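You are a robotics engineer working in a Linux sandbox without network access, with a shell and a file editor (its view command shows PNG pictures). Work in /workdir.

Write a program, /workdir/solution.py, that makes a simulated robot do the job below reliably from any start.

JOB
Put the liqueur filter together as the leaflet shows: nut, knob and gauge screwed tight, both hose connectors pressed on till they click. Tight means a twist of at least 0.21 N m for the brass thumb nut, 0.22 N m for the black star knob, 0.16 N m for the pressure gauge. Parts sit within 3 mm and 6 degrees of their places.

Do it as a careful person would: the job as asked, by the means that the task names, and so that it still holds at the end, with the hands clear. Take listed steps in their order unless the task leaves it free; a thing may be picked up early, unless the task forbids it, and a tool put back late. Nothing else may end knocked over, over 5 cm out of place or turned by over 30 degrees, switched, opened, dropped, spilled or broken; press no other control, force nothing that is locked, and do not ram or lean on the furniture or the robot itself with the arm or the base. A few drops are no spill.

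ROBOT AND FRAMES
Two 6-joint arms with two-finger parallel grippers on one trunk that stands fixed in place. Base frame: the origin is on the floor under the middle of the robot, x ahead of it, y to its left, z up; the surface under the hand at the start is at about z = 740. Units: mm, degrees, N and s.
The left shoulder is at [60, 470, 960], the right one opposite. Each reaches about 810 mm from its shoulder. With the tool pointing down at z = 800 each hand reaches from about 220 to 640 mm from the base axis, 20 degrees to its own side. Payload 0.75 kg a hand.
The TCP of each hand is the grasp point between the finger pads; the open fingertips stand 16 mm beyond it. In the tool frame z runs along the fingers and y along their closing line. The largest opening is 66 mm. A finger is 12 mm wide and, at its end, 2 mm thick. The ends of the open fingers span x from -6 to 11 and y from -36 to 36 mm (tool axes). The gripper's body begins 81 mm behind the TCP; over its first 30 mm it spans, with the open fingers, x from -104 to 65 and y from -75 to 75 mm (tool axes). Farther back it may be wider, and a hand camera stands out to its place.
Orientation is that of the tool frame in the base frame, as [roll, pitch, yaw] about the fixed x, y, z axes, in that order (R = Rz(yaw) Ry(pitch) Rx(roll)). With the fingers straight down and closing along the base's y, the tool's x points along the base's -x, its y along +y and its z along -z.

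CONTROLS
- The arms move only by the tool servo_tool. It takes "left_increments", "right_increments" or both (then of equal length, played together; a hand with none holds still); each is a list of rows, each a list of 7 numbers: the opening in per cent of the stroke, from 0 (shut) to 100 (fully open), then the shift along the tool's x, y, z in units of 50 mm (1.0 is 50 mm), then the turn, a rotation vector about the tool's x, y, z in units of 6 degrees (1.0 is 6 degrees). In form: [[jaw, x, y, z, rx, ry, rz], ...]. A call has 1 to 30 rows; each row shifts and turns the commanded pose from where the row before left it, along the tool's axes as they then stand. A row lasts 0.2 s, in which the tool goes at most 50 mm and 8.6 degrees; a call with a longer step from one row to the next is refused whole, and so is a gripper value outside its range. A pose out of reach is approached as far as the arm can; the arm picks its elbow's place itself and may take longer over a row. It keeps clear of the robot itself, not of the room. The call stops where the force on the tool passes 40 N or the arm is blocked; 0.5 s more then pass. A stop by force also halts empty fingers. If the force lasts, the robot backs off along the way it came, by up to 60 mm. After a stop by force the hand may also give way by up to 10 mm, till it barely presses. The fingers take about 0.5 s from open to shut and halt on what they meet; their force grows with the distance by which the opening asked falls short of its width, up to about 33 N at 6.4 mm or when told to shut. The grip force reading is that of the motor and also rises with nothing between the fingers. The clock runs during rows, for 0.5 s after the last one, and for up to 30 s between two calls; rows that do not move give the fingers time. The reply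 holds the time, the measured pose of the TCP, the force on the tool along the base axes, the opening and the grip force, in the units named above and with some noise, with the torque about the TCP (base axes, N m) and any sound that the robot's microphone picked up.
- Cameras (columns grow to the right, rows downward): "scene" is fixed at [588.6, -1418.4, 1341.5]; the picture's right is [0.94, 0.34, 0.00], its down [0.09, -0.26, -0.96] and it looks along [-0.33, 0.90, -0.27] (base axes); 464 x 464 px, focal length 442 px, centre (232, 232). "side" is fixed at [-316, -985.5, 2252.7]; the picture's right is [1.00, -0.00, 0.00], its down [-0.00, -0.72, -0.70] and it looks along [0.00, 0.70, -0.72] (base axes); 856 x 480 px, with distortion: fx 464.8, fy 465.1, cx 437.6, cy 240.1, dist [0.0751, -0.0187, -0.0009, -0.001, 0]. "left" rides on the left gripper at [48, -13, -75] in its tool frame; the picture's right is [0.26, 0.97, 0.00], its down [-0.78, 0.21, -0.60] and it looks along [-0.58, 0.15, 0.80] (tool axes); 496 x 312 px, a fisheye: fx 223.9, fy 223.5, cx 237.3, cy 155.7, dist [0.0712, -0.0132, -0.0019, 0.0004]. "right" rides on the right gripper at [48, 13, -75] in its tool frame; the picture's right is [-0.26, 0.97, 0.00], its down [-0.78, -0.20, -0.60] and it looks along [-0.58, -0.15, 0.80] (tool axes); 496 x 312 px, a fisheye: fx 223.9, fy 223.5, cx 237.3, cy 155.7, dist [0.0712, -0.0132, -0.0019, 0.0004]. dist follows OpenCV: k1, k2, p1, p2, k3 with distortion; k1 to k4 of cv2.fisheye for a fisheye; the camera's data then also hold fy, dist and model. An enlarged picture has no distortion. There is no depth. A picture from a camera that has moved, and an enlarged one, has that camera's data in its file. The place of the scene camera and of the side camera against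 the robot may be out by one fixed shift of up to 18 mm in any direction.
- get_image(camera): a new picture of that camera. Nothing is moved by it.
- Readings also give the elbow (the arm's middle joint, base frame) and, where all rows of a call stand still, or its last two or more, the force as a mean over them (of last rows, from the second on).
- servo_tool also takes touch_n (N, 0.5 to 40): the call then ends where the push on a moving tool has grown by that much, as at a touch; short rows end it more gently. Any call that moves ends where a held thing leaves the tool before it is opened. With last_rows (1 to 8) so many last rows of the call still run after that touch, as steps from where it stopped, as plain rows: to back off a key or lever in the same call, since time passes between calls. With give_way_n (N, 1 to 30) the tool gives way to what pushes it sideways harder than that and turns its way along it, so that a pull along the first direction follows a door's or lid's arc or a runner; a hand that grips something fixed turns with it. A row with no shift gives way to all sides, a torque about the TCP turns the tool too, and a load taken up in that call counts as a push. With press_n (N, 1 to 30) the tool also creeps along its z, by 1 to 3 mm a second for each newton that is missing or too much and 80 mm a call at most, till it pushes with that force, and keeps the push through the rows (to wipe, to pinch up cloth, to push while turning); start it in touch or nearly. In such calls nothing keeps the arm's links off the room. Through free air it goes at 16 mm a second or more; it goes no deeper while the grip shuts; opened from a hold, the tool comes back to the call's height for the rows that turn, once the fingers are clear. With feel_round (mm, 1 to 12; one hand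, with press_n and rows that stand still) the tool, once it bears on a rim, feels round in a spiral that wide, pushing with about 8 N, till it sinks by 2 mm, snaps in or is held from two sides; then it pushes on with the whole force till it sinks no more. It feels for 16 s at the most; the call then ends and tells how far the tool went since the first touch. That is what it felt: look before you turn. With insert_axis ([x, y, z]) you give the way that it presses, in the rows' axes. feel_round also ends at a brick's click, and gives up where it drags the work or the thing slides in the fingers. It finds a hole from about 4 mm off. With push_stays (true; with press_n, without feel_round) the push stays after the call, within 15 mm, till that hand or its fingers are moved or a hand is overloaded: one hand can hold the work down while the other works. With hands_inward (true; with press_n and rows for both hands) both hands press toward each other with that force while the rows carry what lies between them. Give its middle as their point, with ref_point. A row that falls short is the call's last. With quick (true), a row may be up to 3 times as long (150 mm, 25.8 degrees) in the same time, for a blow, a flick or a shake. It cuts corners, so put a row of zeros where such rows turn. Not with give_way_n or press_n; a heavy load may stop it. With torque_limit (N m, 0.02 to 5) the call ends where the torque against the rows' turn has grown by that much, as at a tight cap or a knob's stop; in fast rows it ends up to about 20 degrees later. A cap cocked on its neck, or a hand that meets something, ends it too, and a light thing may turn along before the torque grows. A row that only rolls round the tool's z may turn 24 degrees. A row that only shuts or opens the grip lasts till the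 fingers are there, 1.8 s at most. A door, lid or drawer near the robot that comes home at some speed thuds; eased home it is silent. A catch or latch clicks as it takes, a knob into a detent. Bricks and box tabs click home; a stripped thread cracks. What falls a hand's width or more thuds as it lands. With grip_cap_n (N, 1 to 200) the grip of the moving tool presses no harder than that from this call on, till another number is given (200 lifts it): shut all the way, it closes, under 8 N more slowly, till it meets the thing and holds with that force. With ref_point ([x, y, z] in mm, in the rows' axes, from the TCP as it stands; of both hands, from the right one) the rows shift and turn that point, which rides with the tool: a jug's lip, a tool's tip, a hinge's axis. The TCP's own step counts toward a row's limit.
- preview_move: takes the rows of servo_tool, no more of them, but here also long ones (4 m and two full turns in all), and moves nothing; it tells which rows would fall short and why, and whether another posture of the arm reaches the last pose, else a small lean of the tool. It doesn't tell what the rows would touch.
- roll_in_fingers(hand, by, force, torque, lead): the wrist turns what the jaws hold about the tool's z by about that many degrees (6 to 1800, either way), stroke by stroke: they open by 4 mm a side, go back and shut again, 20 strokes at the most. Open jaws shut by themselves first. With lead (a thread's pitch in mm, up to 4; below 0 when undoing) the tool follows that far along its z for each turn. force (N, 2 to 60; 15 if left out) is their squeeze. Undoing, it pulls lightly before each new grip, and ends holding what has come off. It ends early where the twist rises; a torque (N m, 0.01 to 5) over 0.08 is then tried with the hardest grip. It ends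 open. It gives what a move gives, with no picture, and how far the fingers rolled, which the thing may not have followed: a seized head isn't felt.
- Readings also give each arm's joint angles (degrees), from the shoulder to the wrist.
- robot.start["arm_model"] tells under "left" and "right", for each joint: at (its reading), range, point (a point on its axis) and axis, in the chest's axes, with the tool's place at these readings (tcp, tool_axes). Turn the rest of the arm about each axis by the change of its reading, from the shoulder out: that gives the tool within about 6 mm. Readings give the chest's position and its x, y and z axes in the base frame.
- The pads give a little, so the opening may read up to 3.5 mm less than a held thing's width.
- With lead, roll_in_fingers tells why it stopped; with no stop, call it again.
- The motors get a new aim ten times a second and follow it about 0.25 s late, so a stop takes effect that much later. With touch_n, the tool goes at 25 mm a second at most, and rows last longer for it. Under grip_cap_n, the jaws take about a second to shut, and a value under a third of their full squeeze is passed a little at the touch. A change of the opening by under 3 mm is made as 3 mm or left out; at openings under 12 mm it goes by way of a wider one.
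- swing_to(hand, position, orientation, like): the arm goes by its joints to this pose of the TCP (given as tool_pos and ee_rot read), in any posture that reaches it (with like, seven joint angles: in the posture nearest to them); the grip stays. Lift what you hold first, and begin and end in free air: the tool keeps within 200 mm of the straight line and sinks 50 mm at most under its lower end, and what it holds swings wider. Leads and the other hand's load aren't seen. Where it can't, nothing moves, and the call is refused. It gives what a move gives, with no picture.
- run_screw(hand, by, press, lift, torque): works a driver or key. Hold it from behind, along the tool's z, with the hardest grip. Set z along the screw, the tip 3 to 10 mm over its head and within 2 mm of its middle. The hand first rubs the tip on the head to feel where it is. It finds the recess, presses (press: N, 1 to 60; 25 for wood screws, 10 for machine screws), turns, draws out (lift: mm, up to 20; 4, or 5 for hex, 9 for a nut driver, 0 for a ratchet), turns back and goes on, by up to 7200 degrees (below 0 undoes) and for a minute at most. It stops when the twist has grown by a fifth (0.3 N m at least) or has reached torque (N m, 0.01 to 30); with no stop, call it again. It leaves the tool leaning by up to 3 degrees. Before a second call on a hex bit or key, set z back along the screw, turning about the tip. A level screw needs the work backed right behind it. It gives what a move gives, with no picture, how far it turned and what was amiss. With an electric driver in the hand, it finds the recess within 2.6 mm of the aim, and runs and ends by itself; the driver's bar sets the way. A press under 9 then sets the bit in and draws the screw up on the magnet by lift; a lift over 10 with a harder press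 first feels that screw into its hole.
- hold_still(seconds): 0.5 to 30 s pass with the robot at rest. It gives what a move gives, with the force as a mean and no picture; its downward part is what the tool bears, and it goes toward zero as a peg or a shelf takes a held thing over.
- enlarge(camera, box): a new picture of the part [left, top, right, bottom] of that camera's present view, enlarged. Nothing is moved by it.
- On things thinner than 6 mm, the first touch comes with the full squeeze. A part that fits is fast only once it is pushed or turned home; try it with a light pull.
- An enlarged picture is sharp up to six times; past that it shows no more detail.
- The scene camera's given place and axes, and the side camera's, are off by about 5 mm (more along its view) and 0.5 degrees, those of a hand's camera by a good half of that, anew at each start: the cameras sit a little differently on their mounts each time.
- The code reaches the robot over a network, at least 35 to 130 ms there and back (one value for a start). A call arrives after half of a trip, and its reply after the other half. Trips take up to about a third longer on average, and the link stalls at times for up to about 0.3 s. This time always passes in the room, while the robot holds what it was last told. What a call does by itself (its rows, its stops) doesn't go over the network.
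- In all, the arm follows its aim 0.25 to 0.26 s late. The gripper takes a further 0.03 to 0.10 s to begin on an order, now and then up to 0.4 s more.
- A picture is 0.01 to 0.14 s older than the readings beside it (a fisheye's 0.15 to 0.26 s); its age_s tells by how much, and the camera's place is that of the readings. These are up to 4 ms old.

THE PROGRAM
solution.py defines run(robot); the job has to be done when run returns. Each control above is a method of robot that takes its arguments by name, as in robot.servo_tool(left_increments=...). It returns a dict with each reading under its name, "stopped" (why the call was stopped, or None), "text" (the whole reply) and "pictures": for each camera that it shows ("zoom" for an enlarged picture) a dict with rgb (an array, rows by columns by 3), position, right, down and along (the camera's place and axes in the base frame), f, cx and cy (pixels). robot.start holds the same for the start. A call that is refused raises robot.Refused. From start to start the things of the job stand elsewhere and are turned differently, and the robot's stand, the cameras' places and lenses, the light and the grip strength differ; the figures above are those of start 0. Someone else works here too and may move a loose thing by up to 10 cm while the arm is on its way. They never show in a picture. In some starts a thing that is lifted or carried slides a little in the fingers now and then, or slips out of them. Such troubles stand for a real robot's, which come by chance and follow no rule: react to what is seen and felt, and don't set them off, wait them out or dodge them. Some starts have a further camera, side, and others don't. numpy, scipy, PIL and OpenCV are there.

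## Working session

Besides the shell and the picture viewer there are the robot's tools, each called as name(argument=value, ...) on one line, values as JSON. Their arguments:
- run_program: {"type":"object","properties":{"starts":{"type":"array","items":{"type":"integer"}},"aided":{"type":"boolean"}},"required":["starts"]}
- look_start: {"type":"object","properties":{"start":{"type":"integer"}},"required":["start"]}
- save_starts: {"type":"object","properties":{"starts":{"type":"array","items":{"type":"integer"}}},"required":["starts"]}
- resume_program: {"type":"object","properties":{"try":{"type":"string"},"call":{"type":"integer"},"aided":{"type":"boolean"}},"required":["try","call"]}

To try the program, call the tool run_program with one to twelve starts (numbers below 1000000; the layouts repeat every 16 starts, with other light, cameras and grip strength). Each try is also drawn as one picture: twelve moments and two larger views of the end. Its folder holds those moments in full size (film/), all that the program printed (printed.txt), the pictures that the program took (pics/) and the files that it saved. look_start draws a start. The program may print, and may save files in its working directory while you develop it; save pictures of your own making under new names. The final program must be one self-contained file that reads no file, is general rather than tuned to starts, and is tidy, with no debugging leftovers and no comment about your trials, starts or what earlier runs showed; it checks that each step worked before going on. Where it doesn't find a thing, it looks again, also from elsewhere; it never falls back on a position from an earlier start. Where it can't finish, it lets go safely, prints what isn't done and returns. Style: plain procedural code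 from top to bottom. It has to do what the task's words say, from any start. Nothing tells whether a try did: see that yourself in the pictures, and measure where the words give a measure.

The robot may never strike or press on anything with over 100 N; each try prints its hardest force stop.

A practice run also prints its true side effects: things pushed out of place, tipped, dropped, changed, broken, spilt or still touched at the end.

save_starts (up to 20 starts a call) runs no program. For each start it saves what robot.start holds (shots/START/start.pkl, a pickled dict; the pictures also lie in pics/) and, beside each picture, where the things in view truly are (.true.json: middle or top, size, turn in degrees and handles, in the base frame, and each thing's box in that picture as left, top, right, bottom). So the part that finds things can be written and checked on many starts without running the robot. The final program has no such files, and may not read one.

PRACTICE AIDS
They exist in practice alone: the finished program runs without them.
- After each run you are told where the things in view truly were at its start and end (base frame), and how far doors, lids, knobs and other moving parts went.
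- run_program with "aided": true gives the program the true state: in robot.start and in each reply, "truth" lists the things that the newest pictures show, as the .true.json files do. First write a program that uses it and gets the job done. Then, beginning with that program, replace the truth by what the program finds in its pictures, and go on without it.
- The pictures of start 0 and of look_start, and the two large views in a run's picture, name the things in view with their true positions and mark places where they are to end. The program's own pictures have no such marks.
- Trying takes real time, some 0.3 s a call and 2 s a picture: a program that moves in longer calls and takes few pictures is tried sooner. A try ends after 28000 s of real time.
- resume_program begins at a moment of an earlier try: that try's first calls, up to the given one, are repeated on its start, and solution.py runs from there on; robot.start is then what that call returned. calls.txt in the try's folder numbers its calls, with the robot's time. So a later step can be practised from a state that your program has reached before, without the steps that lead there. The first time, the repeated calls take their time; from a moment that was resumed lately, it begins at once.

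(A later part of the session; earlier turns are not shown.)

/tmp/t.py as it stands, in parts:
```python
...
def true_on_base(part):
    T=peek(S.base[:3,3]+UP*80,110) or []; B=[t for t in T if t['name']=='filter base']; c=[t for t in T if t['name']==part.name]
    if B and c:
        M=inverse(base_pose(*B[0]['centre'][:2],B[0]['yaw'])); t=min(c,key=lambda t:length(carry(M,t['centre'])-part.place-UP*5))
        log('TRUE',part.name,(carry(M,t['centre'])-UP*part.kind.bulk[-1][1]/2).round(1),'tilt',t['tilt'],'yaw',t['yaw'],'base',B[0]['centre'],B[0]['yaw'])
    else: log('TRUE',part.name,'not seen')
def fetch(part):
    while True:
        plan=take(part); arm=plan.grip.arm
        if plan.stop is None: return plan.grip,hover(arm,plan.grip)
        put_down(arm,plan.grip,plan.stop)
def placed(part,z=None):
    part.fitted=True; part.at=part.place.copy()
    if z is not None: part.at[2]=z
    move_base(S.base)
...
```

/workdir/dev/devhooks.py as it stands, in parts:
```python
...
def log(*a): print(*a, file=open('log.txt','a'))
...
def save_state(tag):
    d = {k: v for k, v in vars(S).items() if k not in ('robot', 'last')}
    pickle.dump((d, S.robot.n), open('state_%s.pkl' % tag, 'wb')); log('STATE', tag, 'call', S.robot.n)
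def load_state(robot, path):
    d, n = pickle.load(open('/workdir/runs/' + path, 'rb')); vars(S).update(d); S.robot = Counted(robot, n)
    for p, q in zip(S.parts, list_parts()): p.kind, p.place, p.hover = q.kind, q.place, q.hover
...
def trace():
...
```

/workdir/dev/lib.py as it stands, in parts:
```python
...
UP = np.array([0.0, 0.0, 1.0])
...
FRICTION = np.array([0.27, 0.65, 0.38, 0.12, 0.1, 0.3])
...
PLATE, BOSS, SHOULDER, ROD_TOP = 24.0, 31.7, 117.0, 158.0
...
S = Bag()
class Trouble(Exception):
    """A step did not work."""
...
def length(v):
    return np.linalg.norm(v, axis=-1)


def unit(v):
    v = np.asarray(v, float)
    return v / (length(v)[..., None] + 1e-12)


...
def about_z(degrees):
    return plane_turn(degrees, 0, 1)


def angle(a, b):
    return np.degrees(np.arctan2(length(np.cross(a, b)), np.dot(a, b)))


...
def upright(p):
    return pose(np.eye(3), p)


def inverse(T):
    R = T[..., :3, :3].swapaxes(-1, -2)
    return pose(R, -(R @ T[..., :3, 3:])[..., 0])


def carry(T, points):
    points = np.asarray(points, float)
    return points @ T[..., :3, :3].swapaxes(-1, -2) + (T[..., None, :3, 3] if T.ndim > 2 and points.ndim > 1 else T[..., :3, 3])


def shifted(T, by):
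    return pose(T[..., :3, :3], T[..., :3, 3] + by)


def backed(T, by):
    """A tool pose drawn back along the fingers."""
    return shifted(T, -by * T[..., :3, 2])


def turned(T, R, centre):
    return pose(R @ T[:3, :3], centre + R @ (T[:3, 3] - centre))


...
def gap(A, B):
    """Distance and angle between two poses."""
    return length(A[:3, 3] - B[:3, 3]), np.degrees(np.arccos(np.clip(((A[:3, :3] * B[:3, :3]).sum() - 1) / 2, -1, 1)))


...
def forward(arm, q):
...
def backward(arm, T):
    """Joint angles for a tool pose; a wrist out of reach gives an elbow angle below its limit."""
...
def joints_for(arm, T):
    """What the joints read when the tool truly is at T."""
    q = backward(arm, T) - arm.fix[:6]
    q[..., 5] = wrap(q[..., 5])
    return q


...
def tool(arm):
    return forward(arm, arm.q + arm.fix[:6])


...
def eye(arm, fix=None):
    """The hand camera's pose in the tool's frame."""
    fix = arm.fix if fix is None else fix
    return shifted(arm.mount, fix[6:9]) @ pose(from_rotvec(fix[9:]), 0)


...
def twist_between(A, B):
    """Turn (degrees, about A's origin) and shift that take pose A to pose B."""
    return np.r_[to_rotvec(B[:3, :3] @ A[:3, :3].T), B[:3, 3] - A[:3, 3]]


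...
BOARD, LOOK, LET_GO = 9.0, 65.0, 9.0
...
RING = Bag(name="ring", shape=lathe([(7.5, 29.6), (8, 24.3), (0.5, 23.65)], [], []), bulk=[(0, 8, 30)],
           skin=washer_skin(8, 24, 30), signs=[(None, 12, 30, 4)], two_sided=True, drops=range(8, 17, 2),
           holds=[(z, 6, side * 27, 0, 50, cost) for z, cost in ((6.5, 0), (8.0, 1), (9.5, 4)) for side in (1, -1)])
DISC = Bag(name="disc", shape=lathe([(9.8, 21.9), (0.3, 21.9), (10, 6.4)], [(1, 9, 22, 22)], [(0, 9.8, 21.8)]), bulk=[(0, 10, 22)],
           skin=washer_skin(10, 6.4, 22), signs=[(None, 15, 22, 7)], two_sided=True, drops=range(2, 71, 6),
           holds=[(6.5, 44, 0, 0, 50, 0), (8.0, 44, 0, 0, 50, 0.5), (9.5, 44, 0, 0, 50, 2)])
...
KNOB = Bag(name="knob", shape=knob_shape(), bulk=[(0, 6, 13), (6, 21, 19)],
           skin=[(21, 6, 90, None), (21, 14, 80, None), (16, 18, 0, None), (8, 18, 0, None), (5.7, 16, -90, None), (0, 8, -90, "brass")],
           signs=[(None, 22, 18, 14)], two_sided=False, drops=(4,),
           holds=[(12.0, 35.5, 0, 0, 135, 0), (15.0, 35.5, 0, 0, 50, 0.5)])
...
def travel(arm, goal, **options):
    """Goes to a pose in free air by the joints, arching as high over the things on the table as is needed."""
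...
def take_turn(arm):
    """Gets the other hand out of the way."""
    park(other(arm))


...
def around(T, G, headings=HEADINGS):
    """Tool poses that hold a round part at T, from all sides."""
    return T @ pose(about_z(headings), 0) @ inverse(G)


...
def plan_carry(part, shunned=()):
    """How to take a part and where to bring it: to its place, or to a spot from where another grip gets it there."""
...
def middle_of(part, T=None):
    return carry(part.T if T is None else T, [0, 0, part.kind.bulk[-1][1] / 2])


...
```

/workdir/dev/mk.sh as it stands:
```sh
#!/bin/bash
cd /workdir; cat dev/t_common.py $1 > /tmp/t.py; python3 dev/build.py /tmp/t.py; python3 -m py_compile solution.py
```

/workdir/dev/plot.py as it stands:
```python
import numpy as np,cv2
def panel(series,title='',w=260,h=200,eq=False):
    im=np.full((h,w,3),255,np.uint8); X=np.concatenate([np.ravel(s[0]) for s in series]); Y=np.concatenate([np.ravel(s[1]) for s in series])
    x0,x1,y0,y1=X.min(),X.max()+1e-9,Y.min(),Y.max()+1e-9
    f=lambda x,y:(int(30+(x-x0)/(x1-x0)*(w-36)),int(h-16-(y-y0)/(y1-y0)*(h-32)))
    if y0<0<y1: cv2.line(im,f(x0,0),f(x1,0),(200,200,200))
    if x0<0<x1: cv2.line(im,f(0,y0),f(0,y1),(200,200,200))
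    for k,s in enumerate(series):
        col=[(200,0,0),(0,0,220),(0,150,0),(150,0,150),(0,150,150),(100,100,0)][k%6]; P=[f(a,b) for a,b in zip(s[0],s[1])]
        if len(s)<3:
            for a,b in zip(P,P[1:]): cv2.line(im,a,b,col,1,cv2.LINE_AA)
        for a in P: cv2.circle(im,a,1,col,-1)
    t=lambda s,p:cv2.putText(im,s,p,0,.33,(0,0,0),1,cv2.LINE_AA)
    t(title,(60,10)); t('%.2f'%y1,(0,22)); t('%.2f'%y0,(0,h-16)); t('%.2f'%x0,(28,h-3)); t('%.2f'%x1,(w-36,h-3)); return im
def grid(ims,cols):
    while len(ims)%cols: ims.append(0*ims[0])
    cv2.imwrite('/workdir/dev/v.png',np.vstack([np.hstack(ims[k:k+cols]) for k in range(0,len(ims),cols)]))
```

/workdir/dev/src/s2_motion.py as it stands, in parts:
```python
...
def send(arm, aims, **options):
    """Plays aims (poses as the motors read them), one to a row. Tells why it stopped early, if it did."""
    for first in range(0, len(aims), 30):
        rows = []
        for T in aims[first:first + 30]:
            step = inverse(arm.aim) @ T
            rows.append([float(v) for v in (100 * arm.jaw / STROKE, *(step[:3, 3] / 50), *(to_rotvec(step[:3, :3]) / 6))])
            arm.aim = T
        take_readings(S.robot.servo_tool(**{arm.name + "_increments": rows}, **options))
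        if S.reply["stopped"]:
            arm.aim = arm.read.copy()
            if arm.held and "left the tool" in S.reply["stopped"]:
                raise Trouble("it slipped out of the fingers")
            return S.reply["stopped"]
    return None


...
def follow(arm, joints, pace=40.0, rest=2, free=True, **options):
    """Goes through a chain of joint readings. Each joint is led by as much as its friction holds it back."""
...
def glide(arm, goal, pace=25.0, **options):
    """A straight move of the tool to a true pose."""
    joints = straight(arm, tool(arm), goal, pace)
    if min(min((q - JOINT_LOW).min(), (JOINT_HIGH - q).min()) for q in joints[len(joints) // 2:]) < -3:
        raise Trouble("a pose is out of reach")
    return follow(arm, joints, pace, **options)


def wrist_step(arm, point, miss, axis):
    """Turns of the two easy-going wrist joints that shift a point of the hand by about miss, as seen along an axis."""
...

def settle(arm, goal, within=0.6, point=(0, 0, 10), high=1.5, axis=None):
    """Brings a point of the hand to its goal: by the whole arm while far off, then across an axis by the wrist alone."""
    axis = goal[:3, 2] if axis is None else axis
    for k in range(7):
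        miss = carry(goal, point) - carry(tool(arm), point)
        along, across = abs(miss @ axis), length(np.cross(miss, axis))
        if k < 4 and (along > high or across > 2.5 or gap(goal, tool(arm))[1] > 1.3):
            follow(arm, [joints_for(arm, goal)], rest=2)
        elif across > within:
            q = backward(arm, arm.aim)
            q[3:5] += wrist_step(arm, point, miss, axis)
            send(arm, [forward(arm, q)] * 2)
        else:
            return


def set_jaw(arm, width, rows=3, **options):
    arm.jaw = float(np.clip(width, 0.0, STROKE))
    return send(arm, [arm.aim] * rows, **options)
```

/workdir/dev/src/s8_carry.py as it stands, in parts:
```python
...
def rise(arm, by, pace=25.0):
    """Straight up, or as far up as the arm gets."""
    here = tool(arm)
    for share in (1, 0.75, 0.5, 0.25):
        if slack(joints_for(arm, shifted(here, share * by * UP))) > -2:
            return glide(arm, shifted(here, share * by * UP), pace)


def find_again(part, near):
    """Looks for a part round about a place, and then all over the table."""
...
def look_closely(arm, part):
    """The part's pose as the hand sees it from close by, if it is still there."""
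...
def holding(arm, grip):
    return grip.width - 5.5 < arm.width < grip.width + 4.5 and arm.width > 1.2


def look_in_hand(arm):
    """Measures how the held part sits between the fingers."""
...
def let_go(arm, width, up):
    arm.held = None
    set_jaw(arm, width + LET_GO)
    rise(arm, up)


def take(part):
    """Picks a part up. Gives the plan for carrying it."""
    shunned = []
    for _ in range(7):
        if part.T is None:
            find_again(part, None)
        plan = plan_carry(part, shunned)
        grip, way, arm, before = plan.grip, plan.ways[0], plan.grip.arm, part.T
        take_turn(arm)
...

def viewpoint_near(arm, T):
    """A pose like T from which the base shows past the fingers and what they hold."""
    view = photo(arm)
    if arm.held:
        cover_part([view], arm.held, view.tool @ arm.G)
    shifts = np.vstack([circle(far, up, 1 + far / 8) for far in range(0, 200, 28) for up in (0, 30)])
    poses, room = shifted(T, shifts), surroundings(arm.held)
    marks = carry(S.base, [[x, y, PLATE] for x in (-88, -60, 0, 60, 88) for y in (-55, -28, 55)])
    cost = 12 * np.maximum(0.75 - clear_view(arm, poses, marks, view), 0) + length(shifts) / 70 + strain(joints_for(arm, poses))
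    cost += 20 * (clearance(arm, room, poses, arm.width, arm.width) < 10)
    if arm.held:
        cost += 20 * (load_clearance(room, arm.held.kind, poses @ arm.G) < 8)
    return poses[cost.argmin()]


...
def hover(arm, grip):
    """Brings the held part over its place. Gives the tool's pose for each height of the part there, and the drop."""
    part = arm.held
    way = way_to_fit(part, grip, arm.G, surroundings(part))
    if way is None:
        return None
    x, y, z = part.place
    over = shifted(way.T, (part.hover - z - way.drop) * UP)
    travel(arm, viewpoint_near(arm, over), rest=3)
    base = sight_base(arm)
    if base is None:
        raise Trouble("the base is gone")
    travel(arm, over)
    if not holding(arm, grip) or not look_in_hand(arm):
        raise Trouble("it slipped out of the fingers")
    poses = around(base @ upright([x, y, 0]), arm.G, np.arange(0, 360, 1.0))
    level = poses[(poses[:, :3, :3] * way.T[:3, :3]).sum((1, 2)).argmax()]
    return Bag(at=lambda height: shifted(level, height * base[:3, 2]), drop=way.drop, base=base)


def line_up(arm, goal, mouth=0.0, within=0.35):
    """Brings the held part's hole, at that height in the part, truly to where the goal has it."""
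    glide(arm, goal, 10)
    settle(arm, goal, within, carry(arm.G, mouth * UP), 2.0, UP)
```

run_program(starts=[32])

```text
start 32: the program ran to its end; ended at 132 s after 122 calls; force stops 0; side effects: none; picture: runs/022_start32/film.png
truly, at the start (base frame, mm): filter base middle [442.0, 110.0, 819.0], turned -10.0 degrees; red seal ring middle [324.0, 448.0, 748.0], turned 87.0 degrees; blue spacer disc middle [445.0, 523.0, 745.0], turned 116.0 degrees; brown filter pad middle [481.0, 295.0, 754.0], turned -131.0 degrees; blue spacer disc middle [608.0, 257.0, 752.0], turned -98.0 degrees; yellow filter pad middle [560.0, 365.0, 754.0], turned -90.0 degrees; blue spacer disc middle [502.0, 365.0, 754.0], turned -94.0 degrees; white filter pad middle [432.0, 449.0, 754.0], turned -176.0 degrees; blue spacer disc middle [404.0, 347.0, 754.0], turned 118.0 degrees; clear filter bell middle [553.0, -46.0, 804.0], turned 84.0 degrees; brass thumb nut middle [345.0, -177.0, 752.0], turned -72.0 degrees; black star knob middle [415.0, -275.0, 750.0], turned -96.0 degrees; pressure gauge middle [462.0, -86.0, 765.0], turned -40.0 degrees; red hose connector middle [415.0, -155.0, 760.0], turned 19.0 degrees; blue hose connector middle [558.0, -124.0, 760.0], turned -167.0 degrees; fittings board middle [478.0, -125.0, 749.0], turned -90.0 degrees
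truly, at the end (base frame, mm): filter base middle [442.0, 110.0, 819.0], turned -10.0 degrees; red seal ring middle [324.0, 448.0, 748.0], turned 87.0 degrees; blue spacer disc middle [445.0, 523.0, 745.0], turned 116.0 degrees; brown filter pad middle [481.0, 295.0, 754.0], turned -131.0 degrees; blue spacer disc middle [608.0, 257.0, 752.0], turned -98.0 degrees; yellow filter pad middle [560.0, 365.0, 754.0], turned -90.0 degrees; blue spacer disc middle [502.0, 365.0, 754.0], turned -94.0 degrees; white filter pad middle [432.0, 449.0, 754.0], turned -176.0 degrees; blue spacer disc middle [404.0, 347.0, 754.0], turned 118.0 degrees; clear filter bell middle [553.0, -46.0, 804.0], turned 84.0 degrees; brass thumb nut middle [345.0, -177.0, 752.0], turned -72.0 degrees; black star knob middle [415.0, -275.0, 750.0], turned -96.0 degrees; pressure gauge middle [462.0, -86.0, 765.0], turned -40.0 degrees; red hose connector middle [415.0, -155.0, 760.0], turned 19.0 degrees; blue hose connector middle [558.0, -124.0, 760.0], turned -167.0 degrees; fittings board middle [478.0, -125.0, 749.0], turned -90.0 degrees
```

```bash
cd /workdir; python3 - <<'E'
import pickle,numpy as np
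np.set_printoptions(suppress=True,precision=2,linewidth=200)
O=pickle.load(open('runs/022_start32/m.pkl','rb'))
for k,v in O.items():
    v=np.array(v); print('%8s'%k,np.diff(v[:,:9],axis=0).std(0)/1.41,v[:,3:9].mean(0))
E
```

```text
      z3 [0.25 0.29 0.64 0.02 0.07 0.15 0.03 0.09 0.02] [ 0.12 -0.26 -0.75  0.13  0.46  0.34]
  z3tail [0.2  0.27 0.5  0.01 0.08 0.21 0.03 0.17 0.03] [-0.43  0.67 -0.12  0.21 -0.09  0.  ]
      y3 [0.37 0.24 0.42 0.03 0.1  0.18 0.03 0.14 0.04] [-0.43 -0.61  0.79  0.27 -0.23 -0.52]
      y1 [0.3  0.35 0.71 0.04 0.1  0.18 0.03 0.11 0.05] [-0.64 -0.42  0.89  0.47 -0.13 -0.33]
  y3tail [0.39 0.34 0.21 0.04 0.07 0.14 0.02 0.1  0.04] [-0.43 -1.08  1.61  0.38 -0.65 -0.24]
   wrist [0.39 0.19 0.06 0.01 0.02 0.03 0.03 0.13 0.01] [-0.11  0.48  0.56 -0.04 -0.24  0.26]
     all [0.72 0.29 0.93 0.07 0.15 0.2  0.06 0.26 0.03] [-0.32 -0.87  0.64  0.11 -0.37 -0.12]
 alltail [0.71 0.49 1.43 0.04 0.18 0.08 0.07 0.29 0.07] [-0.31 -0.7   0.7   0.24 -0.18 -0.04]
 allslow [0.31 0.49 1.02 0.04 0.17 0.14 0.05 0.28 0.05] [-0.46 -0.25 -0.12  0.24  0.17 -0.16]
     z10 [0.31 0.3  1.58 0.01 0.13 0.23 0.04 0.15 0.02] [-0.08 -0.02 -0.68  0.35  0.43  0.05]
 z10tail [0.32 0.19 1.37 0.02 0.12 0.18 0.02 0.13 0.02] [-0.47  0.04 -0.59  0.19  0.3  -0.17]
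```

```bash
cd /workdir
python3 - <<'E'
import re
p='dev/src/s2_motion.py'; s=open(p).read()
s=s.replace('''        if S.reply["stopped"]:
            arm.aim = arm.read.copy()
            if arm.held''','''        if S.reply["stopped"] or "press_n" in options:
            arm.aim = arm.read.copy()
        if S.reply["stopped"]:
            if arm.held''')
a=s.index('def settle'); b=s.index('def set_jaw')
s=s[:a]+'''def settle(arm, goal, within=0.6, point=(0, 0, 10), high=2.0, axis=None):
    """Brings a point of the hand to its goal: by the whole arm while far off, then across an axis by the wrist alone."""
    axis = goal[:3, 2] if axis is None else axis
    for k in range(7):
        miss = carry(goal, point) - carry(tool(arm), point)
        along, across = abs(miss @ axis), length(np.cross(miss, axis))
        if k < 3 and (along > high or across > 3.0 or gap(goal, tool(arm))[1] > 1.8):
            follow(arm, [joints_for(arm, goal)], rest=2)
        elif across > within:
            q = backward(arm, arm.aim)
            q[3:5] += 0.85 * wrist_step(arm, point, miss, axis)
            send(arm, [forward(arm, q)] * 2)
        else:
            return


def as_read(arm, direction):
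    """The direction in which the aim has to go for the tool truly to go the given way."""
    return unit(forward(arm, joints_for(arm, shifted(tool(arm), direction)))[:3, 3] - arm.read[:3, 3])


def creep(arm, by, pace=1.5, **options):
    """A short, plain shift of the aim, which disturbs the hand's line least."""
    way, count = as_read(arm, unit(by)) * length(by), int(length(by) / pace) + 1
    return send(arm, [shifted(arm.aim, way * (k + 1) / count) for k in range(count)], **options)


def press(arm, force, rows=3, **options):
    """Presses straight down."""
    axis = [float(v) for v in arm.aim[:3, :3].T @ as_read(arm, -UP)]
    return send(arm, [arm.aim] * rows, press_n=force, insert_axis=axis, **options)


'''+s[b:]
open(p,'w').write(s)

p='dev/src/s8_carry.py'; s=open(p).read()
a=s.index('def take('); b=s.index('def viewpoint_near')
s=s[:a]+'''def nearest_turn(part, T, G, like):
    """The tool pose that holds a part at T and is most like a given one."""
    poses = around(T, G, np.arange(0, 360, 60.0 if part.kind is KNOB else 1.0))
    return poses[(poses[:, :3, :3] * like[:3, :3]).sum((1, 2)).argmax()]


def close_in(part, grip, way):
    """Brings the open fingers round a part, looking twice on the way. Tells whether it still was where it had been."""
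    arm, goal, before = grip.arm, way.T, part.T
    take_turn(arm)
    arm.jaw = way.opening
    travel(arm, backed(goal, LOOK), rest=3)
    for back in (18, 0):
        now = look_closely(arm, part)
        if now is None or length(middle_of(part, now) - middle_of(part, before)) > 9 or angle(now[:3, 2], before[:3, 2]) > 9:
            glide(arm, backed(goal, LOOK))
            part.T = now
            if now is None:
                find_again(part, middle_of(part, before))
            return False
        part.T = now
        goal = shifted(nearest_turn(part, now, grip.G, goal), -1.3 * (part.kind in (RING, DISC)) * now[:3, 2])
        glide(arm, backed(goal, back), 25 if back else 7, rest=3)
    settle(arm, goal, 1.0, high=1.2)
    return True


def take(part):
    """Picks a part up. Gives the plan for carrying it."""
    shunned = []
    for _ in range(7):
        if part.T is None:
            find_again(part, None)
        plan = plan_carry(part, shunned)
        grip, arm = plan.grip, plan.grip.arm
        if not close_in(part, grip, plan.ways[0]):
            continue
        set_jaw(arm, 0, 4)
        if holding(arm, grip):
            arm.held, arm.G = part, inverse(tool(arm)) @ part.T
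            arm.G[1, 3] = grip.G[1, 3]
            glide(arm, shifted(tool(arm), 12 * UP), 6, free=False)
            rise(arm, 43, 15)
            if holding(arm, grip) and look_in_hand(arm):
                return plan
        arm.held = None
        set_jaw(arm, plan.ways[0].opening)
        glide(arm, backed(tool(arm), LOOK))
        shunned.append((arm.name, grip.lean))
    raise Trouble("it could not be picked up")


'''+s[b:]
s=s.replace('''    poses = around(base @ upright([x, y, 0]), arm.G, np.arange(0, 360, 1.0))
    level = poses[(poses[:, :3, :3] * way.T[:3, :3]).sum((1, 2)).argmax()]
''','''    poses = around(base @ upright([x, y, 0]), arm.G, np.arange(0, 360, 1.0))
    level = poses[(poses[:, :3, :3] * way.T[:3, :3]).sum((1, 2)).argmax()]
''')
open(p,'w').write(s)
E
cat > dev/t_h.py <<'E'
def spin(arm,by,step,**o):
    c=carry(tool(arm),arm.G[:3,3]); T=tool(arm); n=int(abs(by)/step+.99)
    return follow(arm,[joints_for(arm,turned(T,about_z(-by*(k+1)/n),c)) for k in range(n)],40,0,False,**o)
def run(robot):
    load_state(robot,'018_start32/state_sv.pkl'); trace()
    for part in S.parts[12:]:
        grip,site=fetch(part); arm=grip.arm
        glide(arm,site.at(PLATE+24),10); line_up(arm,site.at(PLATE+16)); true_on_base(part)
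        creep(arm,-14*UP,1,touch_n=3); true_on_base(part)
        press(arm,10,feel_round=3); log(S.reply['text'][-600:]); true_on_base(part)
        press(arm,25,6); log(S.reply['text'][-300:]);true_on_base(part); look_in_hand(arm)
        creep(arm,4*UP); true_on_base(part)
        placed(part); let_go(arm,grip.width,50); true_on_base(part)
    part=S.parts[11]; grip,site=fetch(part); arm=grip.arm
    glide(arm,site.at(PLATE+24),10); line_up(arm,site.at(PLATE+16)); true_on_base(part)
    creep(arm,-16*UP,1,touch_n=3); true_on_base(part)
    save_state('gauge')
    press(arm,8,feel_round=3); log(S.reply['text'][-300:]); true_on_base(part)
    creep(arm,-3*UP)
    for k in range(3): spin(arm,20,5,torque_limit=.1); true_on_base(part)
E
dev/mk.sh dev/t_h.py; grep STATE runs/018_start32/log.txt
```

```text
STATE sv call 89
STATE discs call 381
```

resume_program(try="018_start32", call=89, aided=true)

```text
start 32: the program ran to its end; ended at 334 s after 141 calls; force stops 0; side effects: filter gauge is still touched; picture: runs/023_start32/film.png
truly, at the start (base frame, mm): filter base middle [442.0, 110.0, 819.0], turned -10.0 degrees; red seal ring middle [324.0, 448.0, 748.0], turned 87.0 degrees; blue spacer disc middle [445.0, 523.0, 745.0], turned 116.0 degrees; brown filter pad middle [481.0, 295.0, 754.0], turned -131.0 degrees; blue spacer disc middle [608.0, 257.0, 752.0], turned -98.0 degrees; yellow filter pad middle [560.0, 365.0, 754.0], turned -90.0 degrees; blue spacer disc middle [502.0, 365.0, 754.0], turned -94.0 degrees; white filter pad middle [432.0, 449.0, 754.0], turned -176.0 degrees; blue spacer disc middle [404.0, 347.0, 754.0], turned 118.0 degrees; clear filter bell middle [553.0, -46.0, 804.0], turned 84.0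 degrees; brass thumb nut middle [345.0, -177.0, 752.0], turned -72.0 degrees; black star knob middle [415.0, -275.0, 750.0], turned -96.0 degrees; pressure gauge middle [462.0, -86.0, 765.0], turned -40.0 degrees; red hose connector middle [415.0, -155.0, 760.0], turned 19.0 degrees; blue hose connector middle [558.0, -124.0, 760.0], turned -167.0 degrees; fittings board middle [478.0, -125.0, 749.0], turned -90.0 degrees
truly, at the end (base frame, mm): filter base middle [443.0, 117.0, 819.0], turned -5.0 degrees; red seal ring middle [324.0, 448.0, 748.0], turned 87.0 degrees; blue spacer disc middle [445.0, 523.0, 745.0], turned 116.0 degrees; brown filter pad middle [481.0, 295.0, 754.0], turned -131.0 degrees; blue spacer disc middle [608.0, 257.0, 752.0], turned -98.0 degrees; yellow filter pad middle [560.0, 365.0, 754.0], turned -90.0 degrees; blue spacer disc middle [502.0, 365.0, 754.0], turned -94.0 degrees; white filter pad middle [432.0, 449.0, 754.0], turned -176.0 degrees; blue spacer disc middle [404.0, 347.0, 754.0], turned 118.0 degrees; clear filter bell middle [553.0, -46.0, 804.0], turned 84.0 degrees; brass thumb nut middle [345.0, -177.0, 752.0], turned -72.0 degrees; black star knob middle [415.0, -275.0, 750.0], turned -96.0 degrees; pressure gauge middle [511.0, 143.0, 786.0], turned -137.0 degrees; red hose connector middle [374.0, 96.0, 793.0], turned -63.0 degrees; blue hose connector middle [507.0, 84.0, 794.0], turned -147.0 degrees; disc board middle [478.0, 365.0, 744.0], turned -90.0 degrees
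```

```bash
cd /workdir; grep -vE "^(left|right|chest)" runs/023_start32/log.txt | cut -c1-260
```

```text
PLAN red hose connector right lean 65.0 z14.0 open 29 cost 18.5 stop None
  90 113s l travel<park<take_turn r4 T[-227.7  348.8  268.6] F[-0. -1. -2.] Tz-0.05 w65.9  
  91 118s r travel<close_in<take r18 T[  28.3 -236.5   88.4] F[-3. -3.  0.] Tz-0.00 w29.0  
LOOK red hose connector m0.60 s0.84 moved[ 2.4  0.4 -0.7] err[ 8.5  4.  -0.7] tilt 91.7/90 true on base [  20.4 -265.5   20. ]
  93 119s r glide<close_in<take r6 T[  24.  -260.1   43.8] F[ 5.  5. -2.] Tz0.02 w29.0  
LOOK red hose connector m0.36 s0.63 moved[-0.9 -0.4 -0.3] err[ 7.5  3.5 -1. ] tilt 93.6/90 true on base [  20.4 -265.5   20. ]
  95 122s r glide<close_in<take r8 T[  23.2 -266.1   31. ] F[-0. -0.  1.] Tz-0.06 w29.0  
  96 123s r settle<close_in<take r3 T[  22.8 -266.6   30.3] F[1. 1. 1.] Tz-0.05 w29.0  
  97 124s r settle<close_in<take r3 T[  22.  -267.3   28.5] F[0. 0. 1.] Tz0.04 w29.0  
  98 125s r set_jaw<take<fetch r4 T[  22.3 -267.4   28.5] F[-1.  0.  2.] Tz-0.03 w20.6  
  99 127s r glide<take<fetch r7 P[  18.4 -290.3   28.6] F[ 4.  4. -2.] Tz0.04 w20.6  
  100 129s r glide<rise<take r6 P[  16.8 -292.3   68.6] F[-0.  0. -2.] Tz0.06 w20.6  
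HAND True m0.39 s0.80 G[-6.4 -0.5  8.4] ax[-0.87  0.01 -0.49] err[ 7.7  4.5 -2.1] tilt 90.2/91 true on base [  18.2 -269.9   68. ]
  103 134s r travel<hover<fetch r20 P[-62.5 -57.4  60.1] F[-3. -3.  1.] Tz0.01 w20.6  
BASE (array([451. , 116.2, 740.5]), np.float64(-10.1), array([-0., -0.])) ([442.0, 110.0, 819.0], -10.0)
  105 135s r travel<hover<fetch r3 P[-69.2 -31.3  57.9] F[-3. -3.  1.] Tz-0.04 w20.6  
HAND True m0.35 s0.81 G[-6.4 -0.5  8.3] ax[-0.88  0.02 -0.48] err[7.5 4.4 0.4] tilt 0.3/1 true on base [-68.  -29.2  80. ]
  107 137s r glide r4 P[-66.1 -28.1  49.1] F[-3. -3.  1.] Tz0.03 w20.6  
  108 138s r glide<line_up r3 P[-66.3 -28.6  40.7] F[-3. -3.  1.] Tz0.01 w20.6  
  109 139s r settle<line_up r2 P[-66.  -28.2  40.8] F[-2. -3.  1.] Tz0.03 w20.6  
  110 140s r settle<line_up r2 P[-67.  -28.   42.5] F[-4. -3.  2.] Tz-0.03 w20.6  
  111 141s r settle<line_up r3 P[-66.1 -28.6  39.2] F[ 3.  4. -2.] Tz0.04 w20.6  
  112 142s r settle<line_up r2 P[-65.9 -28.5  39.2] F[ 3.  2. -1.] Tz-0.02 w20.6  
  113 143s r settle<line_up r2 P[-67.9 -29.3  40. ] F[ 1.  0. -1.] Tz-0.02 w20.6  
  114 144s r settle<line_up r2 P[-67.9 -29.2  40.1] F[-1. -2. -1.] Tz-0.05 w20.6  
  115 145s r settle<line_up r2 P[-66.8 -28.7  40.1] F[ 1. -0. -2.] Tz-0.04 w20.6  
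TRUE red hose connector [-65.3 -26.8  40.5] tilt 1 yaw -69.0 base [442.0, 110.0, 819.0] -10.0
  117 147s r creep r15 P[-66.  -27.6  41.1] F[0. 1. 0.] Tz0.06 w20.6 row 5 (right hand): the force on the tool changed 
TRUE red hose connector [-64.5 -25.6  41.5] tilt 0 yaw -69.0 base [442.0, 110.0, 819.0] -10.0
  119 152s r press r3 P[-67.2 -28.4  31.4] F[-3. -4.  7.] Tz0.04 w20.6 row 3 (right hand): it sank and bears again, or i {'the right tool went since the first touch': [-0.9, -0.4, -6.6]}
 [0.8, 0.2, 0.2]
the right tool went since the first touch: [-0.9, -0.4, -6.6]
stopped in row 3 (right hand): it sank and bears again, or is held from two sides; the commanded pose is now the measured one
TRUE red hose connector [-66.3 -26.9  31.5] tilt 5 yaw -69.0 base [442.0, 110.0, 819.0] -10.0
  121 154s r press r6 P[-67.6 -26.6  30. ] F[ -8. -17.  14.] Tz0.24 w20.8  
t_gripper_force: 33.1
TRUE red hose connector [-66.7 -25.   30.5] tilt 9 yaw -68.0 base [442.0, 110.0, 819.0] -10.0
HAND True m0.37 s0.59 G[-7.9 -1.   9.8] ax[-0.94 -0.   -0.33] err[7.7 5.6 0.3] tilt 6.0/9 true on base [-66.7 -25.   53. ]
  124 156s r creep r3 P[-66.7 -28.   30.9] F[-12. -24.  22.] Tz0.27 w20.8  
TRUE red hose connector [-66.7 -25.   30.5] tilt 9 yaw -68.0 base [442.0, 110.0, 819.0] -10.0
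  126 157s r set_jaw<let_go r3 T[-58.  -35.5  40.8] F[-5. -8. 10.] Tz0.02 w30.9  
  127 159s r glide<rise<let_go r5 T[-58.4 -37.2  61.5] F[ 4.  4. -3.] Tz0.00 w30.7  
TRUE red hose connector [-66.5 -25.9  30.5] tilt 6 yaw -69.0 base [442.0, 110.0, 819.0] -10.0
PLAN blue hose connector right lean -55.0 z11.0 open 42 cost 7.8 stop None
  129 164s r travel<close_in<take r23 T[ 123.3 -239.    84.1] F[-2. -2.  1.] Tz0.01 w41.8  
LOOK blue hose connector m0.57 s0.77 moved[-1.4 -0.5  0.6] err[7.1 2.6 0.6] tilt 89.1/90 true on base [ 153.7 -209.5   20. ]
  131 166s r glide<close_in<take r6 T[ 154.2 -215.9   51.2] F[-3. -2.  1.] Tz0.04 w41.8  
LOOK blue hose connector m0.42 s0.66 moved[ 0.5  0.2 -0.4] err[7.6 2.9 0.2] tilt 89.2/90 true on base [ 153.7 -209.5   20. ]
  133 168s r glide<close_in<take r7 T[ 163.6 -210.2   33.8] F[-3. -2.  1.] Tz0.05 w41.8  
  134 170s r settle<close_in<take r3 T[ 163.5 -212.1   32.7] F[1. 0. 1.] Tz-0.02 w41.8  
  135 171s r settle<close_in<take r3 T[ 162.6 -211.5   32.3] F[1. 1. 0.] Tz0.03 w41.8  
  136 172s r settle<close_in<take r3 T[ 161.9 -212.4   31.5] F[-3. -2.  1.] Tz0.04 w41.8  
  137 173s r settle<close_in<take r2 T[ 160.  -209.    31.6] F[-1. -2.  1.] Tz0.02 w41.8  
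  138 174s r settle<close_in<take r2 T[ 160.4 -209.2   31.7] F[-1. -1.  0.] Tz0.01 w41.8  
  139 175s r settle<close_in<take r2 T[ 157.7 -208.4   30.6] F[-2. -1.  1.] Tz0.02 w41.8  
  140 176s r settle<close_in<take r2 T[ 158.2 -210.4   30.1] F[-2. -2.  1.] Tz-0.02 w41.8  
  141 177s r set_jaw<take<fetch r4 T[ 158.8 -208.7   31.2] F[-1. -0.  0.] Tz-0.01 w20.8  
  142 179s r glide<take<fetch r7 P[ 174.1 -203.6   28.3] F[ 3.  3. -2.] Tz-0.00 w20.8  
  143 181s r glide<rise<take r6 P[ 176.1 -205.1   70.4] F[ 1.  1. -2.] Tz0.05 w20.8  
HAND False m0.10 s0.33 G[11.7 -1.1  5.3] ax[ 0.82 -0.05 -0.57] err[ 6.3  1.6 -0.6] tilt 90.1/91 true on base [ 158.2 -211.8   71. ]
  145 183s r set_jaw<take<fetch r3 T[ 161.9 -212.2   82.7] F[ 2.  1. -2.] Tz-0.00 w41.8  
  146 184s r glide<take<fetch r5 T[ 127.3 -232.1  136.3] F[ 3.  2. -2.] Tz-0.11 w41.8  
PLAN blue hose connector right lean 55.0 z11.0 open 42 cost 8.2 stop None
  148 192s r travel<close_in<take r32 T[ 132.2 -232.4   84.2] F[0. 0. 1.] Tz0.07 w41.8  
LOOK blue hose connector m0.62 s0.74 moved[ 3.8 -1.1 -1.3] err[ 7.4  3.7 -1.1] tilt 92.5/90 true on base [ 158.  -210.8   20. ]
  150 194s r glide<close_in<take r6 T[ 157.8 -222.3   44.1] F[-2. -3.  1.] Tz0.01 w41.8  
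LOOK blue hose connector m0.39 s0.61 moved[0.4 0.3 0.3] err[ 7.8  4.  -0.9] tilt 94.1/90 true on base [ 158.  -210.8   20. ]
  152 196s r glide<close_in<take r7 T[ 163.4 -211.3   29.6] F[-2. -2.  1.] Tz-0.01 w41.8  
  153 197s r settle<close_in<take r3 T[ 161.2 -212.6   27.5] F[ 3.  3. -2.] Tz0.00 w41.8  
  154 198s r settle<close_in<take r2 T[ 160.8 -211.8   28.9] F[ 3.  2. -3.] Tz0.04 w41.8  
  155 199s r settle<close_in<take r2 T[ 160.2 -211.4   28.5] F[ 2.  3. -2.] Tz0.03 w41.8  
  156 201s r set_jaw<take<fetch r4 T[ 160.5 -211.6   28.6] F[ 2.  2. -1.] Tz-0.03 w20.8  
  157 203s r glide<take<fetch r6 P[ 182.6 -207.1   35.9] F[ 3.  3. -3.] Tz0.02 w20.8  
  158 204s r glide<rise<take r6 P[ 184.9 -209.6   82.3] F[ 1.  1. -2.] Tz0.01 w20.8  
HAND True m0.38 s0.71 G[-9.4 -0.7  4.6] ax[-0.77  0.01 -0.64] err[ 7.1  3.6 -1.3] tilt 92.4/92 true on base [ 163.8 -214.8   81. ]
  162 213s r travel<hover<fetch r35 P[-70.1   0.1  75.7] F[-2. -6.  1.] Tz0.01 w20.8  
BASE (array([450.6, 113.3, 739.3]), np.float64(-10.1), array([0., 0.])) ([442.0, 110.0, 819.0], -10.0)
  164 217s r travel<hover<fetch r16 P[ 67.7 -31.   54.4] F[-3. -5.  1.] Tz0.04 w20.8  
HAND True m0.33 s0.76 G[-9.4 -0.7  4.6] ax[-0.76  0.   -0.66] err[ 7.9  3.3 -1.1] tilt 0.9/0 true on base [ 68.4 -30.6  78. ]
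  166 218s r glide r3 P[ 68.1 -28.8  47.3] F[-3. -5.  1.] Tz0.01 w20.8  
  167 219s r glide<line_up r3 P[ 68.4 -28.4  39.8] F[-3. -5.  1.] Tz-0.03 w20.8  
  168 220s r settle<line_up r2 P[ 68.4 -27.7  39.8] F[-2. -5.  1.] Tz-0.04 w20.8  
  169 221s r settle<line_up r2 P[ 66.4 -27.4  38.1] F[-3. -4.  2.] Tz0.00 w20.8  
  170 222s r settle<line_up r2 P[ 66.3 -27.4  38.1] F[-2. -2.  0.] Tz0.01 w20.8  
  171 223s r settle<line_up r2 P[ 67.7 -27.8  38.7] F[-3. -5.  1.] Tz0.02 w20.8  
  172 224s r settle<line_up r2 P[ 67.9 -27.8  39. ] F[1. 0. 0.] Tz0.00 w20.8  
  173 225s r settle<line_up r2 P[ 67.3 -27.9  38.5] F[ 0.  0. -1.] Tz-0.04 w20.8  
TRUE blue hose connector [ 67.8 -27.6  39.5] tilt 2 yaw -151.0 base [442.0, 110.0, 819.0] -10.0
  175 227s r creep r15 P[ 66.7 -28.   37. ] F[1. 0. 0.] Tz0.01 w20.8 row 5 (right hand): the force on the tool changed 
TRUE blue hose connector [ 67.8 -27.6  37.5] tilt 2 yaw -152.0 base [442.0, 110.0, 819.0] -10.0
  177 231s r press r3 P[ 66.6 -28.   30.3] F[-3. -3.  6.] Tz0.04 w20.8 row 3 (right hand): it sank and bears again, or i {'the right tool went since the first touch': [-1.4, -1.0, -6.8]}
e: [-3.0, -3.1, 4.3]
the right tool went since the first touch: [-1.4, -1.0, -6.8]
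stopped in row 3 (right hand): it sank and bears again, or is held from two sides; the commanded pose is now the measured one
TRUE blue hose connector [ 68.  -28.6  31.5] tilt 3 yaw -152.0 base [442.0, 110.0, 819.0] -10.0
  179 233s r press r6 P[ 70.  -23.3  28.9] F[-12. -15.  14.] Tz-0.13 w20.8  
ht_gripper_force: 32.6
TRUE blue hose connector [ 68.  -26.7  30.5] tilt 6 yaw -151.0 base [444.0, 111.0, 819.0] -9.0
HAND True m0.26 s0.47 G[-10.4  -1.    4.9] ax[-0.83 -0.   -0.56] err[ 8.6  3.5 -1. ] tilt 4.8/6 true on base [ 68.  -26.7  53. ]
  182 234s r creep r3 P[ 68.4 -24.4  29.6] F[-16. -21.  19.] Tz-0.15 w20.8  
TRUE blue hose connector [ 68.  -26.7  30.5] tilt 6 yaw -151.0 base [444.0, 111.0, 819.0] -9.0
  184 236s r set_jaw<let_go r3 T[ 58.4 -24.6  42.3] F[-3. -4. 10.] Tz-0.11 w30.9  
  185 237s r glide<rise<let_go r6 T[ 56.  -24.7  88. ] F[ 3.  5. -2.] Tz0.00 w30.9  
TRUE blue hose connector [ 67.  -26.8  30.5] tilt 3 yaw -151.0 base [444.0, 111.0, 819.0] -9.0
PLAN pressure gauge left lean 30.0 z23.0 open 60 cost 2.4 stop None
  187 244s r travel<park<take_turn r23 T[ -45.7 -635.4  266.2] F[3. 0. 0.] Tz0.05 w30.9  
  188 248s l travel<close_in<take r22 T[  20.8 -167.3   83.6] F[-3.  4.  0.] Tz-0.01 w60.1  
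LOOK pressure gauge m0.03 s0.08 GONE
  190 250s l glide<close_in<take r4 T[  29.4 -160.8   96.6] F[ 3. -5. -1.] Tz-0.04 w60.1  
  191 254s l travel<park<take_turn r19 T[-231.8  350.4  268.4] F[3. 0. 1.] Tz-0.03 w60.1  
  192 258s r travel<look_down_on<find_again r14 T[  27.  -243.7  205.5] F[-3. -2. -0.] Tz-0.03 w30.9  
  194 260s r travel<look_down_on<find_again r7 T[ -32.6 -183.3  286.5] F[-3. -4. -2.] Tz-0.05 w30.9  
PLAN pressure gauge left lean -45.0 z23.0 open 60 cost 5.6 stop None
  196 266s r travel<park<take_turn r15 T[ -37.3 -635.2  268.2] F[3. 1. 1.] Tz0.02 w30.9  
  198 275s l travel<close_in<take r40 T[  41.1 -182.5   70.6] F[-3.  4.  1.] Tz-0.03 w60.1  
LOOK pressure gauge m0.42 s0.60 moved[-0.4  0.5 -0. ] err[ 7.5  5.  -0. ] tilt 0.3/0 true on base [  87.5 -213.9   25. ]
  200 276s l glide<close_in<take r5 T[  76.  -193.2   51.7] F[-4.  4.  1.] Tz-0.01 w60.1  
LOOK pressure gauge m0.35 s0.50 moved[-0.1 -0.2  0. ] err[ 7.4  4.8 -0. ] tilt 0.1/0 true on base [  87.5 -213.9   25. ]
  202 279s l glide<close_in<take r6 T[  85.5 -203.9   39.9] F[-4.  6.  1.] Tz-0.01 w60.1  
  203 280s l settle<close_in<take r2 T[  84.4 -204.3   38.9] F[-4.  6.  1.] Tz-0.06 w60.1  
  204 281s l set_jaw<take<fetch r4 T[  84.9 -205.1   39.9] F[-2.  3.  1.] Tz-0.04 w38.2  
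  205 283s l glide<take<fetch r7 P[  89.5 -209.    12.2] F[ 4. -6. -3.] Tz-0.04 w38.2  
  206 285s l glide<rise<take r6 P[  87.9 -207.4   47.1] F[ 3. -4. -3.] Tz0.00 w38.2  
HAND True m0.24 s0.47 G[-5.1  0.4 15.4] ax[ 0.77  0.01 -0.64] err[ 6.9  5.9 -0.5] tilt 7.2/2 true on base [  83.3 -212.6   64. ]
  211 301s l travel<hover<fetch r69 P[70.  32.  60.9] F[-3.  1. -0.] Tz-0.02 w38.2  
BASE (array([449.4, 115.6, 737.8]), np.float64(-8.7), array([-0.,  0.])) ([444.0, 111.0, 819.0], -9.0)
  213 302s l travel<hover<fetch r3 P[68.2 29.4 58.2] F[-6.  2. -0.] Tz0.06 w38.2  
HAND True m0.26 s0.52 G[-4.4  0.2 16.3] ax[ 0.67  0.01 -0.74] err[ 7.1  5.1 -1.9] tilt 8.1/5 true on base [66.5 27.7 76. ]
  215 304s l glide r4 P[64.  29.9 44. ] F[ 5. -2. -2.] Tz0.00 w38.2  
  216 305s l glide<line_up r4 P[67.8 33.5 41.1] F[-5.  1.  1.] Tz0.05 w38.2  
  217 306s l settle<line_up r3 P[68.  34.  38.1] F[-1.  0.  0.] Tz-0.01 w38.2  
  218 307s l settle<line_up r2 P[66.3 32.4 37.1] F[-3.  1.  1.] Tz-0.05 w38.2  
TRUE pressure gauge [64.9 31.5 39. ] tilt 3 yaw -109.0 base [444.0, 111.0, 819.0] -9.0
  220 310s l creep r17 P[66.9 32.7 29.5] F[-1.  0.  0.] Tz-0.00 w38.2 row 13 (left hand): the force on the tool changed 
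TRUE pressure gauge [65.7 32.7 31. ] tilt 0 yaw -109.0 base [444.0, 111.0, 819.0] -9.0
STATE gauge call 221
  222 328s l press r3 P[66.9 33.4 27.8] F[-0.  1.  8.] Tz-0.30 w38.2  {'the left tool went since the first touch': [-0.5, 0.7, -1.6]}
.1, 0.0, 123.2, -4.4, 78.4, -9.7]
the left tool went since the first touch: [-0.5, 0.7, -1.6]
TRUE pressure gauge [65.7 32.7 31. ] tilt 0 yaw -107.0 base [444.0, 111.0, 819.0] -9.0
  224 329s l creep r3 P[66.9 33.5 27.8] F[ 8. -1.  8.] Tz-0.31 w38.2  
  225 331s l spin r4 P[65.8 36.1 28.1] F[ 0. -2. -4.] Tz-0.23 w38.2  
TRUE pressure gauge [65.6 32.2 31. ] tilt 0 yaw -127.0 base [443.0, 113.0, 819.0] -7.0
  227 332s l spin r7 P[64.7 41.1 29.1] F[-1.  2. -2.] Tz0.20 w38.4 row 3 (left hand): the torque grew by the amount  
TRUE pressure gauge [66.  32.1 30. ] tilt 0 yaw -133.0 base [442.0, 116.0, 819.0] -6.0
  229 334s l spin r7 P[65.3 43.2 30.3] F[ 1.  2. -1.] Tz0.20 w38.4 row 3 (left hand): the torque grew by the amount  
TRUE pressure gauge [65.5 31.8 30. ] tilt 0 yaw -137.0 base [443.0, 117.0, 819.0] -5.0
```

View /workdir/runs/023_start32/film.png

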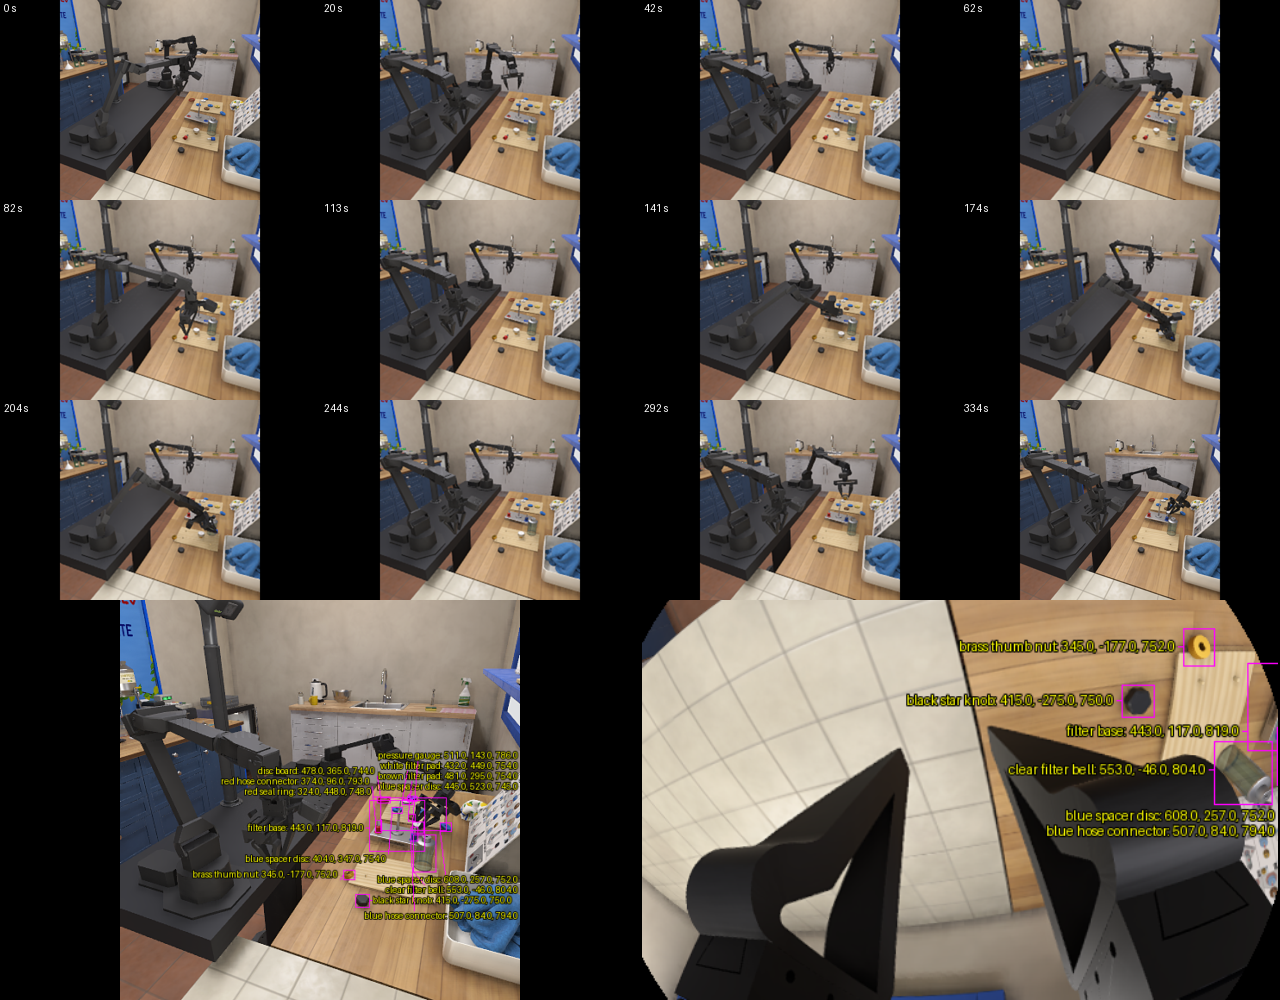

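```bash
cd /workdir; cat > dev/e4.py <<'E'
from off import *
from plot import *
load_state('018_start32/state_sv.pkl'); arm=S.arms[1]
def jac(arm,q):
    T=forward(arm,q); return np.array([twist_between(T,forward(arm,q+1e-3*np.eye(6)[j]))*1e3 for j in range(6)])  # per degree
ims=[[None]*6 for _ in range(6)]
for c,s in enumerate((32,33)):
  J=pickle.load(open(f'/workdir/runs/019_start{s}/joints.pkl','rb'))
  for k,a in enumerate((19,61,103)):
    seg=J[a:a+42]; L=np.array([j['aims'][-1]-j['q'] for j in seg])
    tau=np.array([-(jac(arm,j['q'])@np.r_[j['T'],j['F']/1000*57.3]) for j in seg])
    for i in range(6):
        p=np.polyfit(L[:,i],tau[:,i],1); ims[i][3*c+k]=panel([(L[:,i],tau[:,i],0)],f'q{i+1} K{p[0]:.2f} r{np.corrcoef(L[:,i],tau[:,i])[0,1]:.2f}',250,170)
grid(sum(ims,[]),6)
E
cd dev; python3 e4.py
```

```text
(no output)
```

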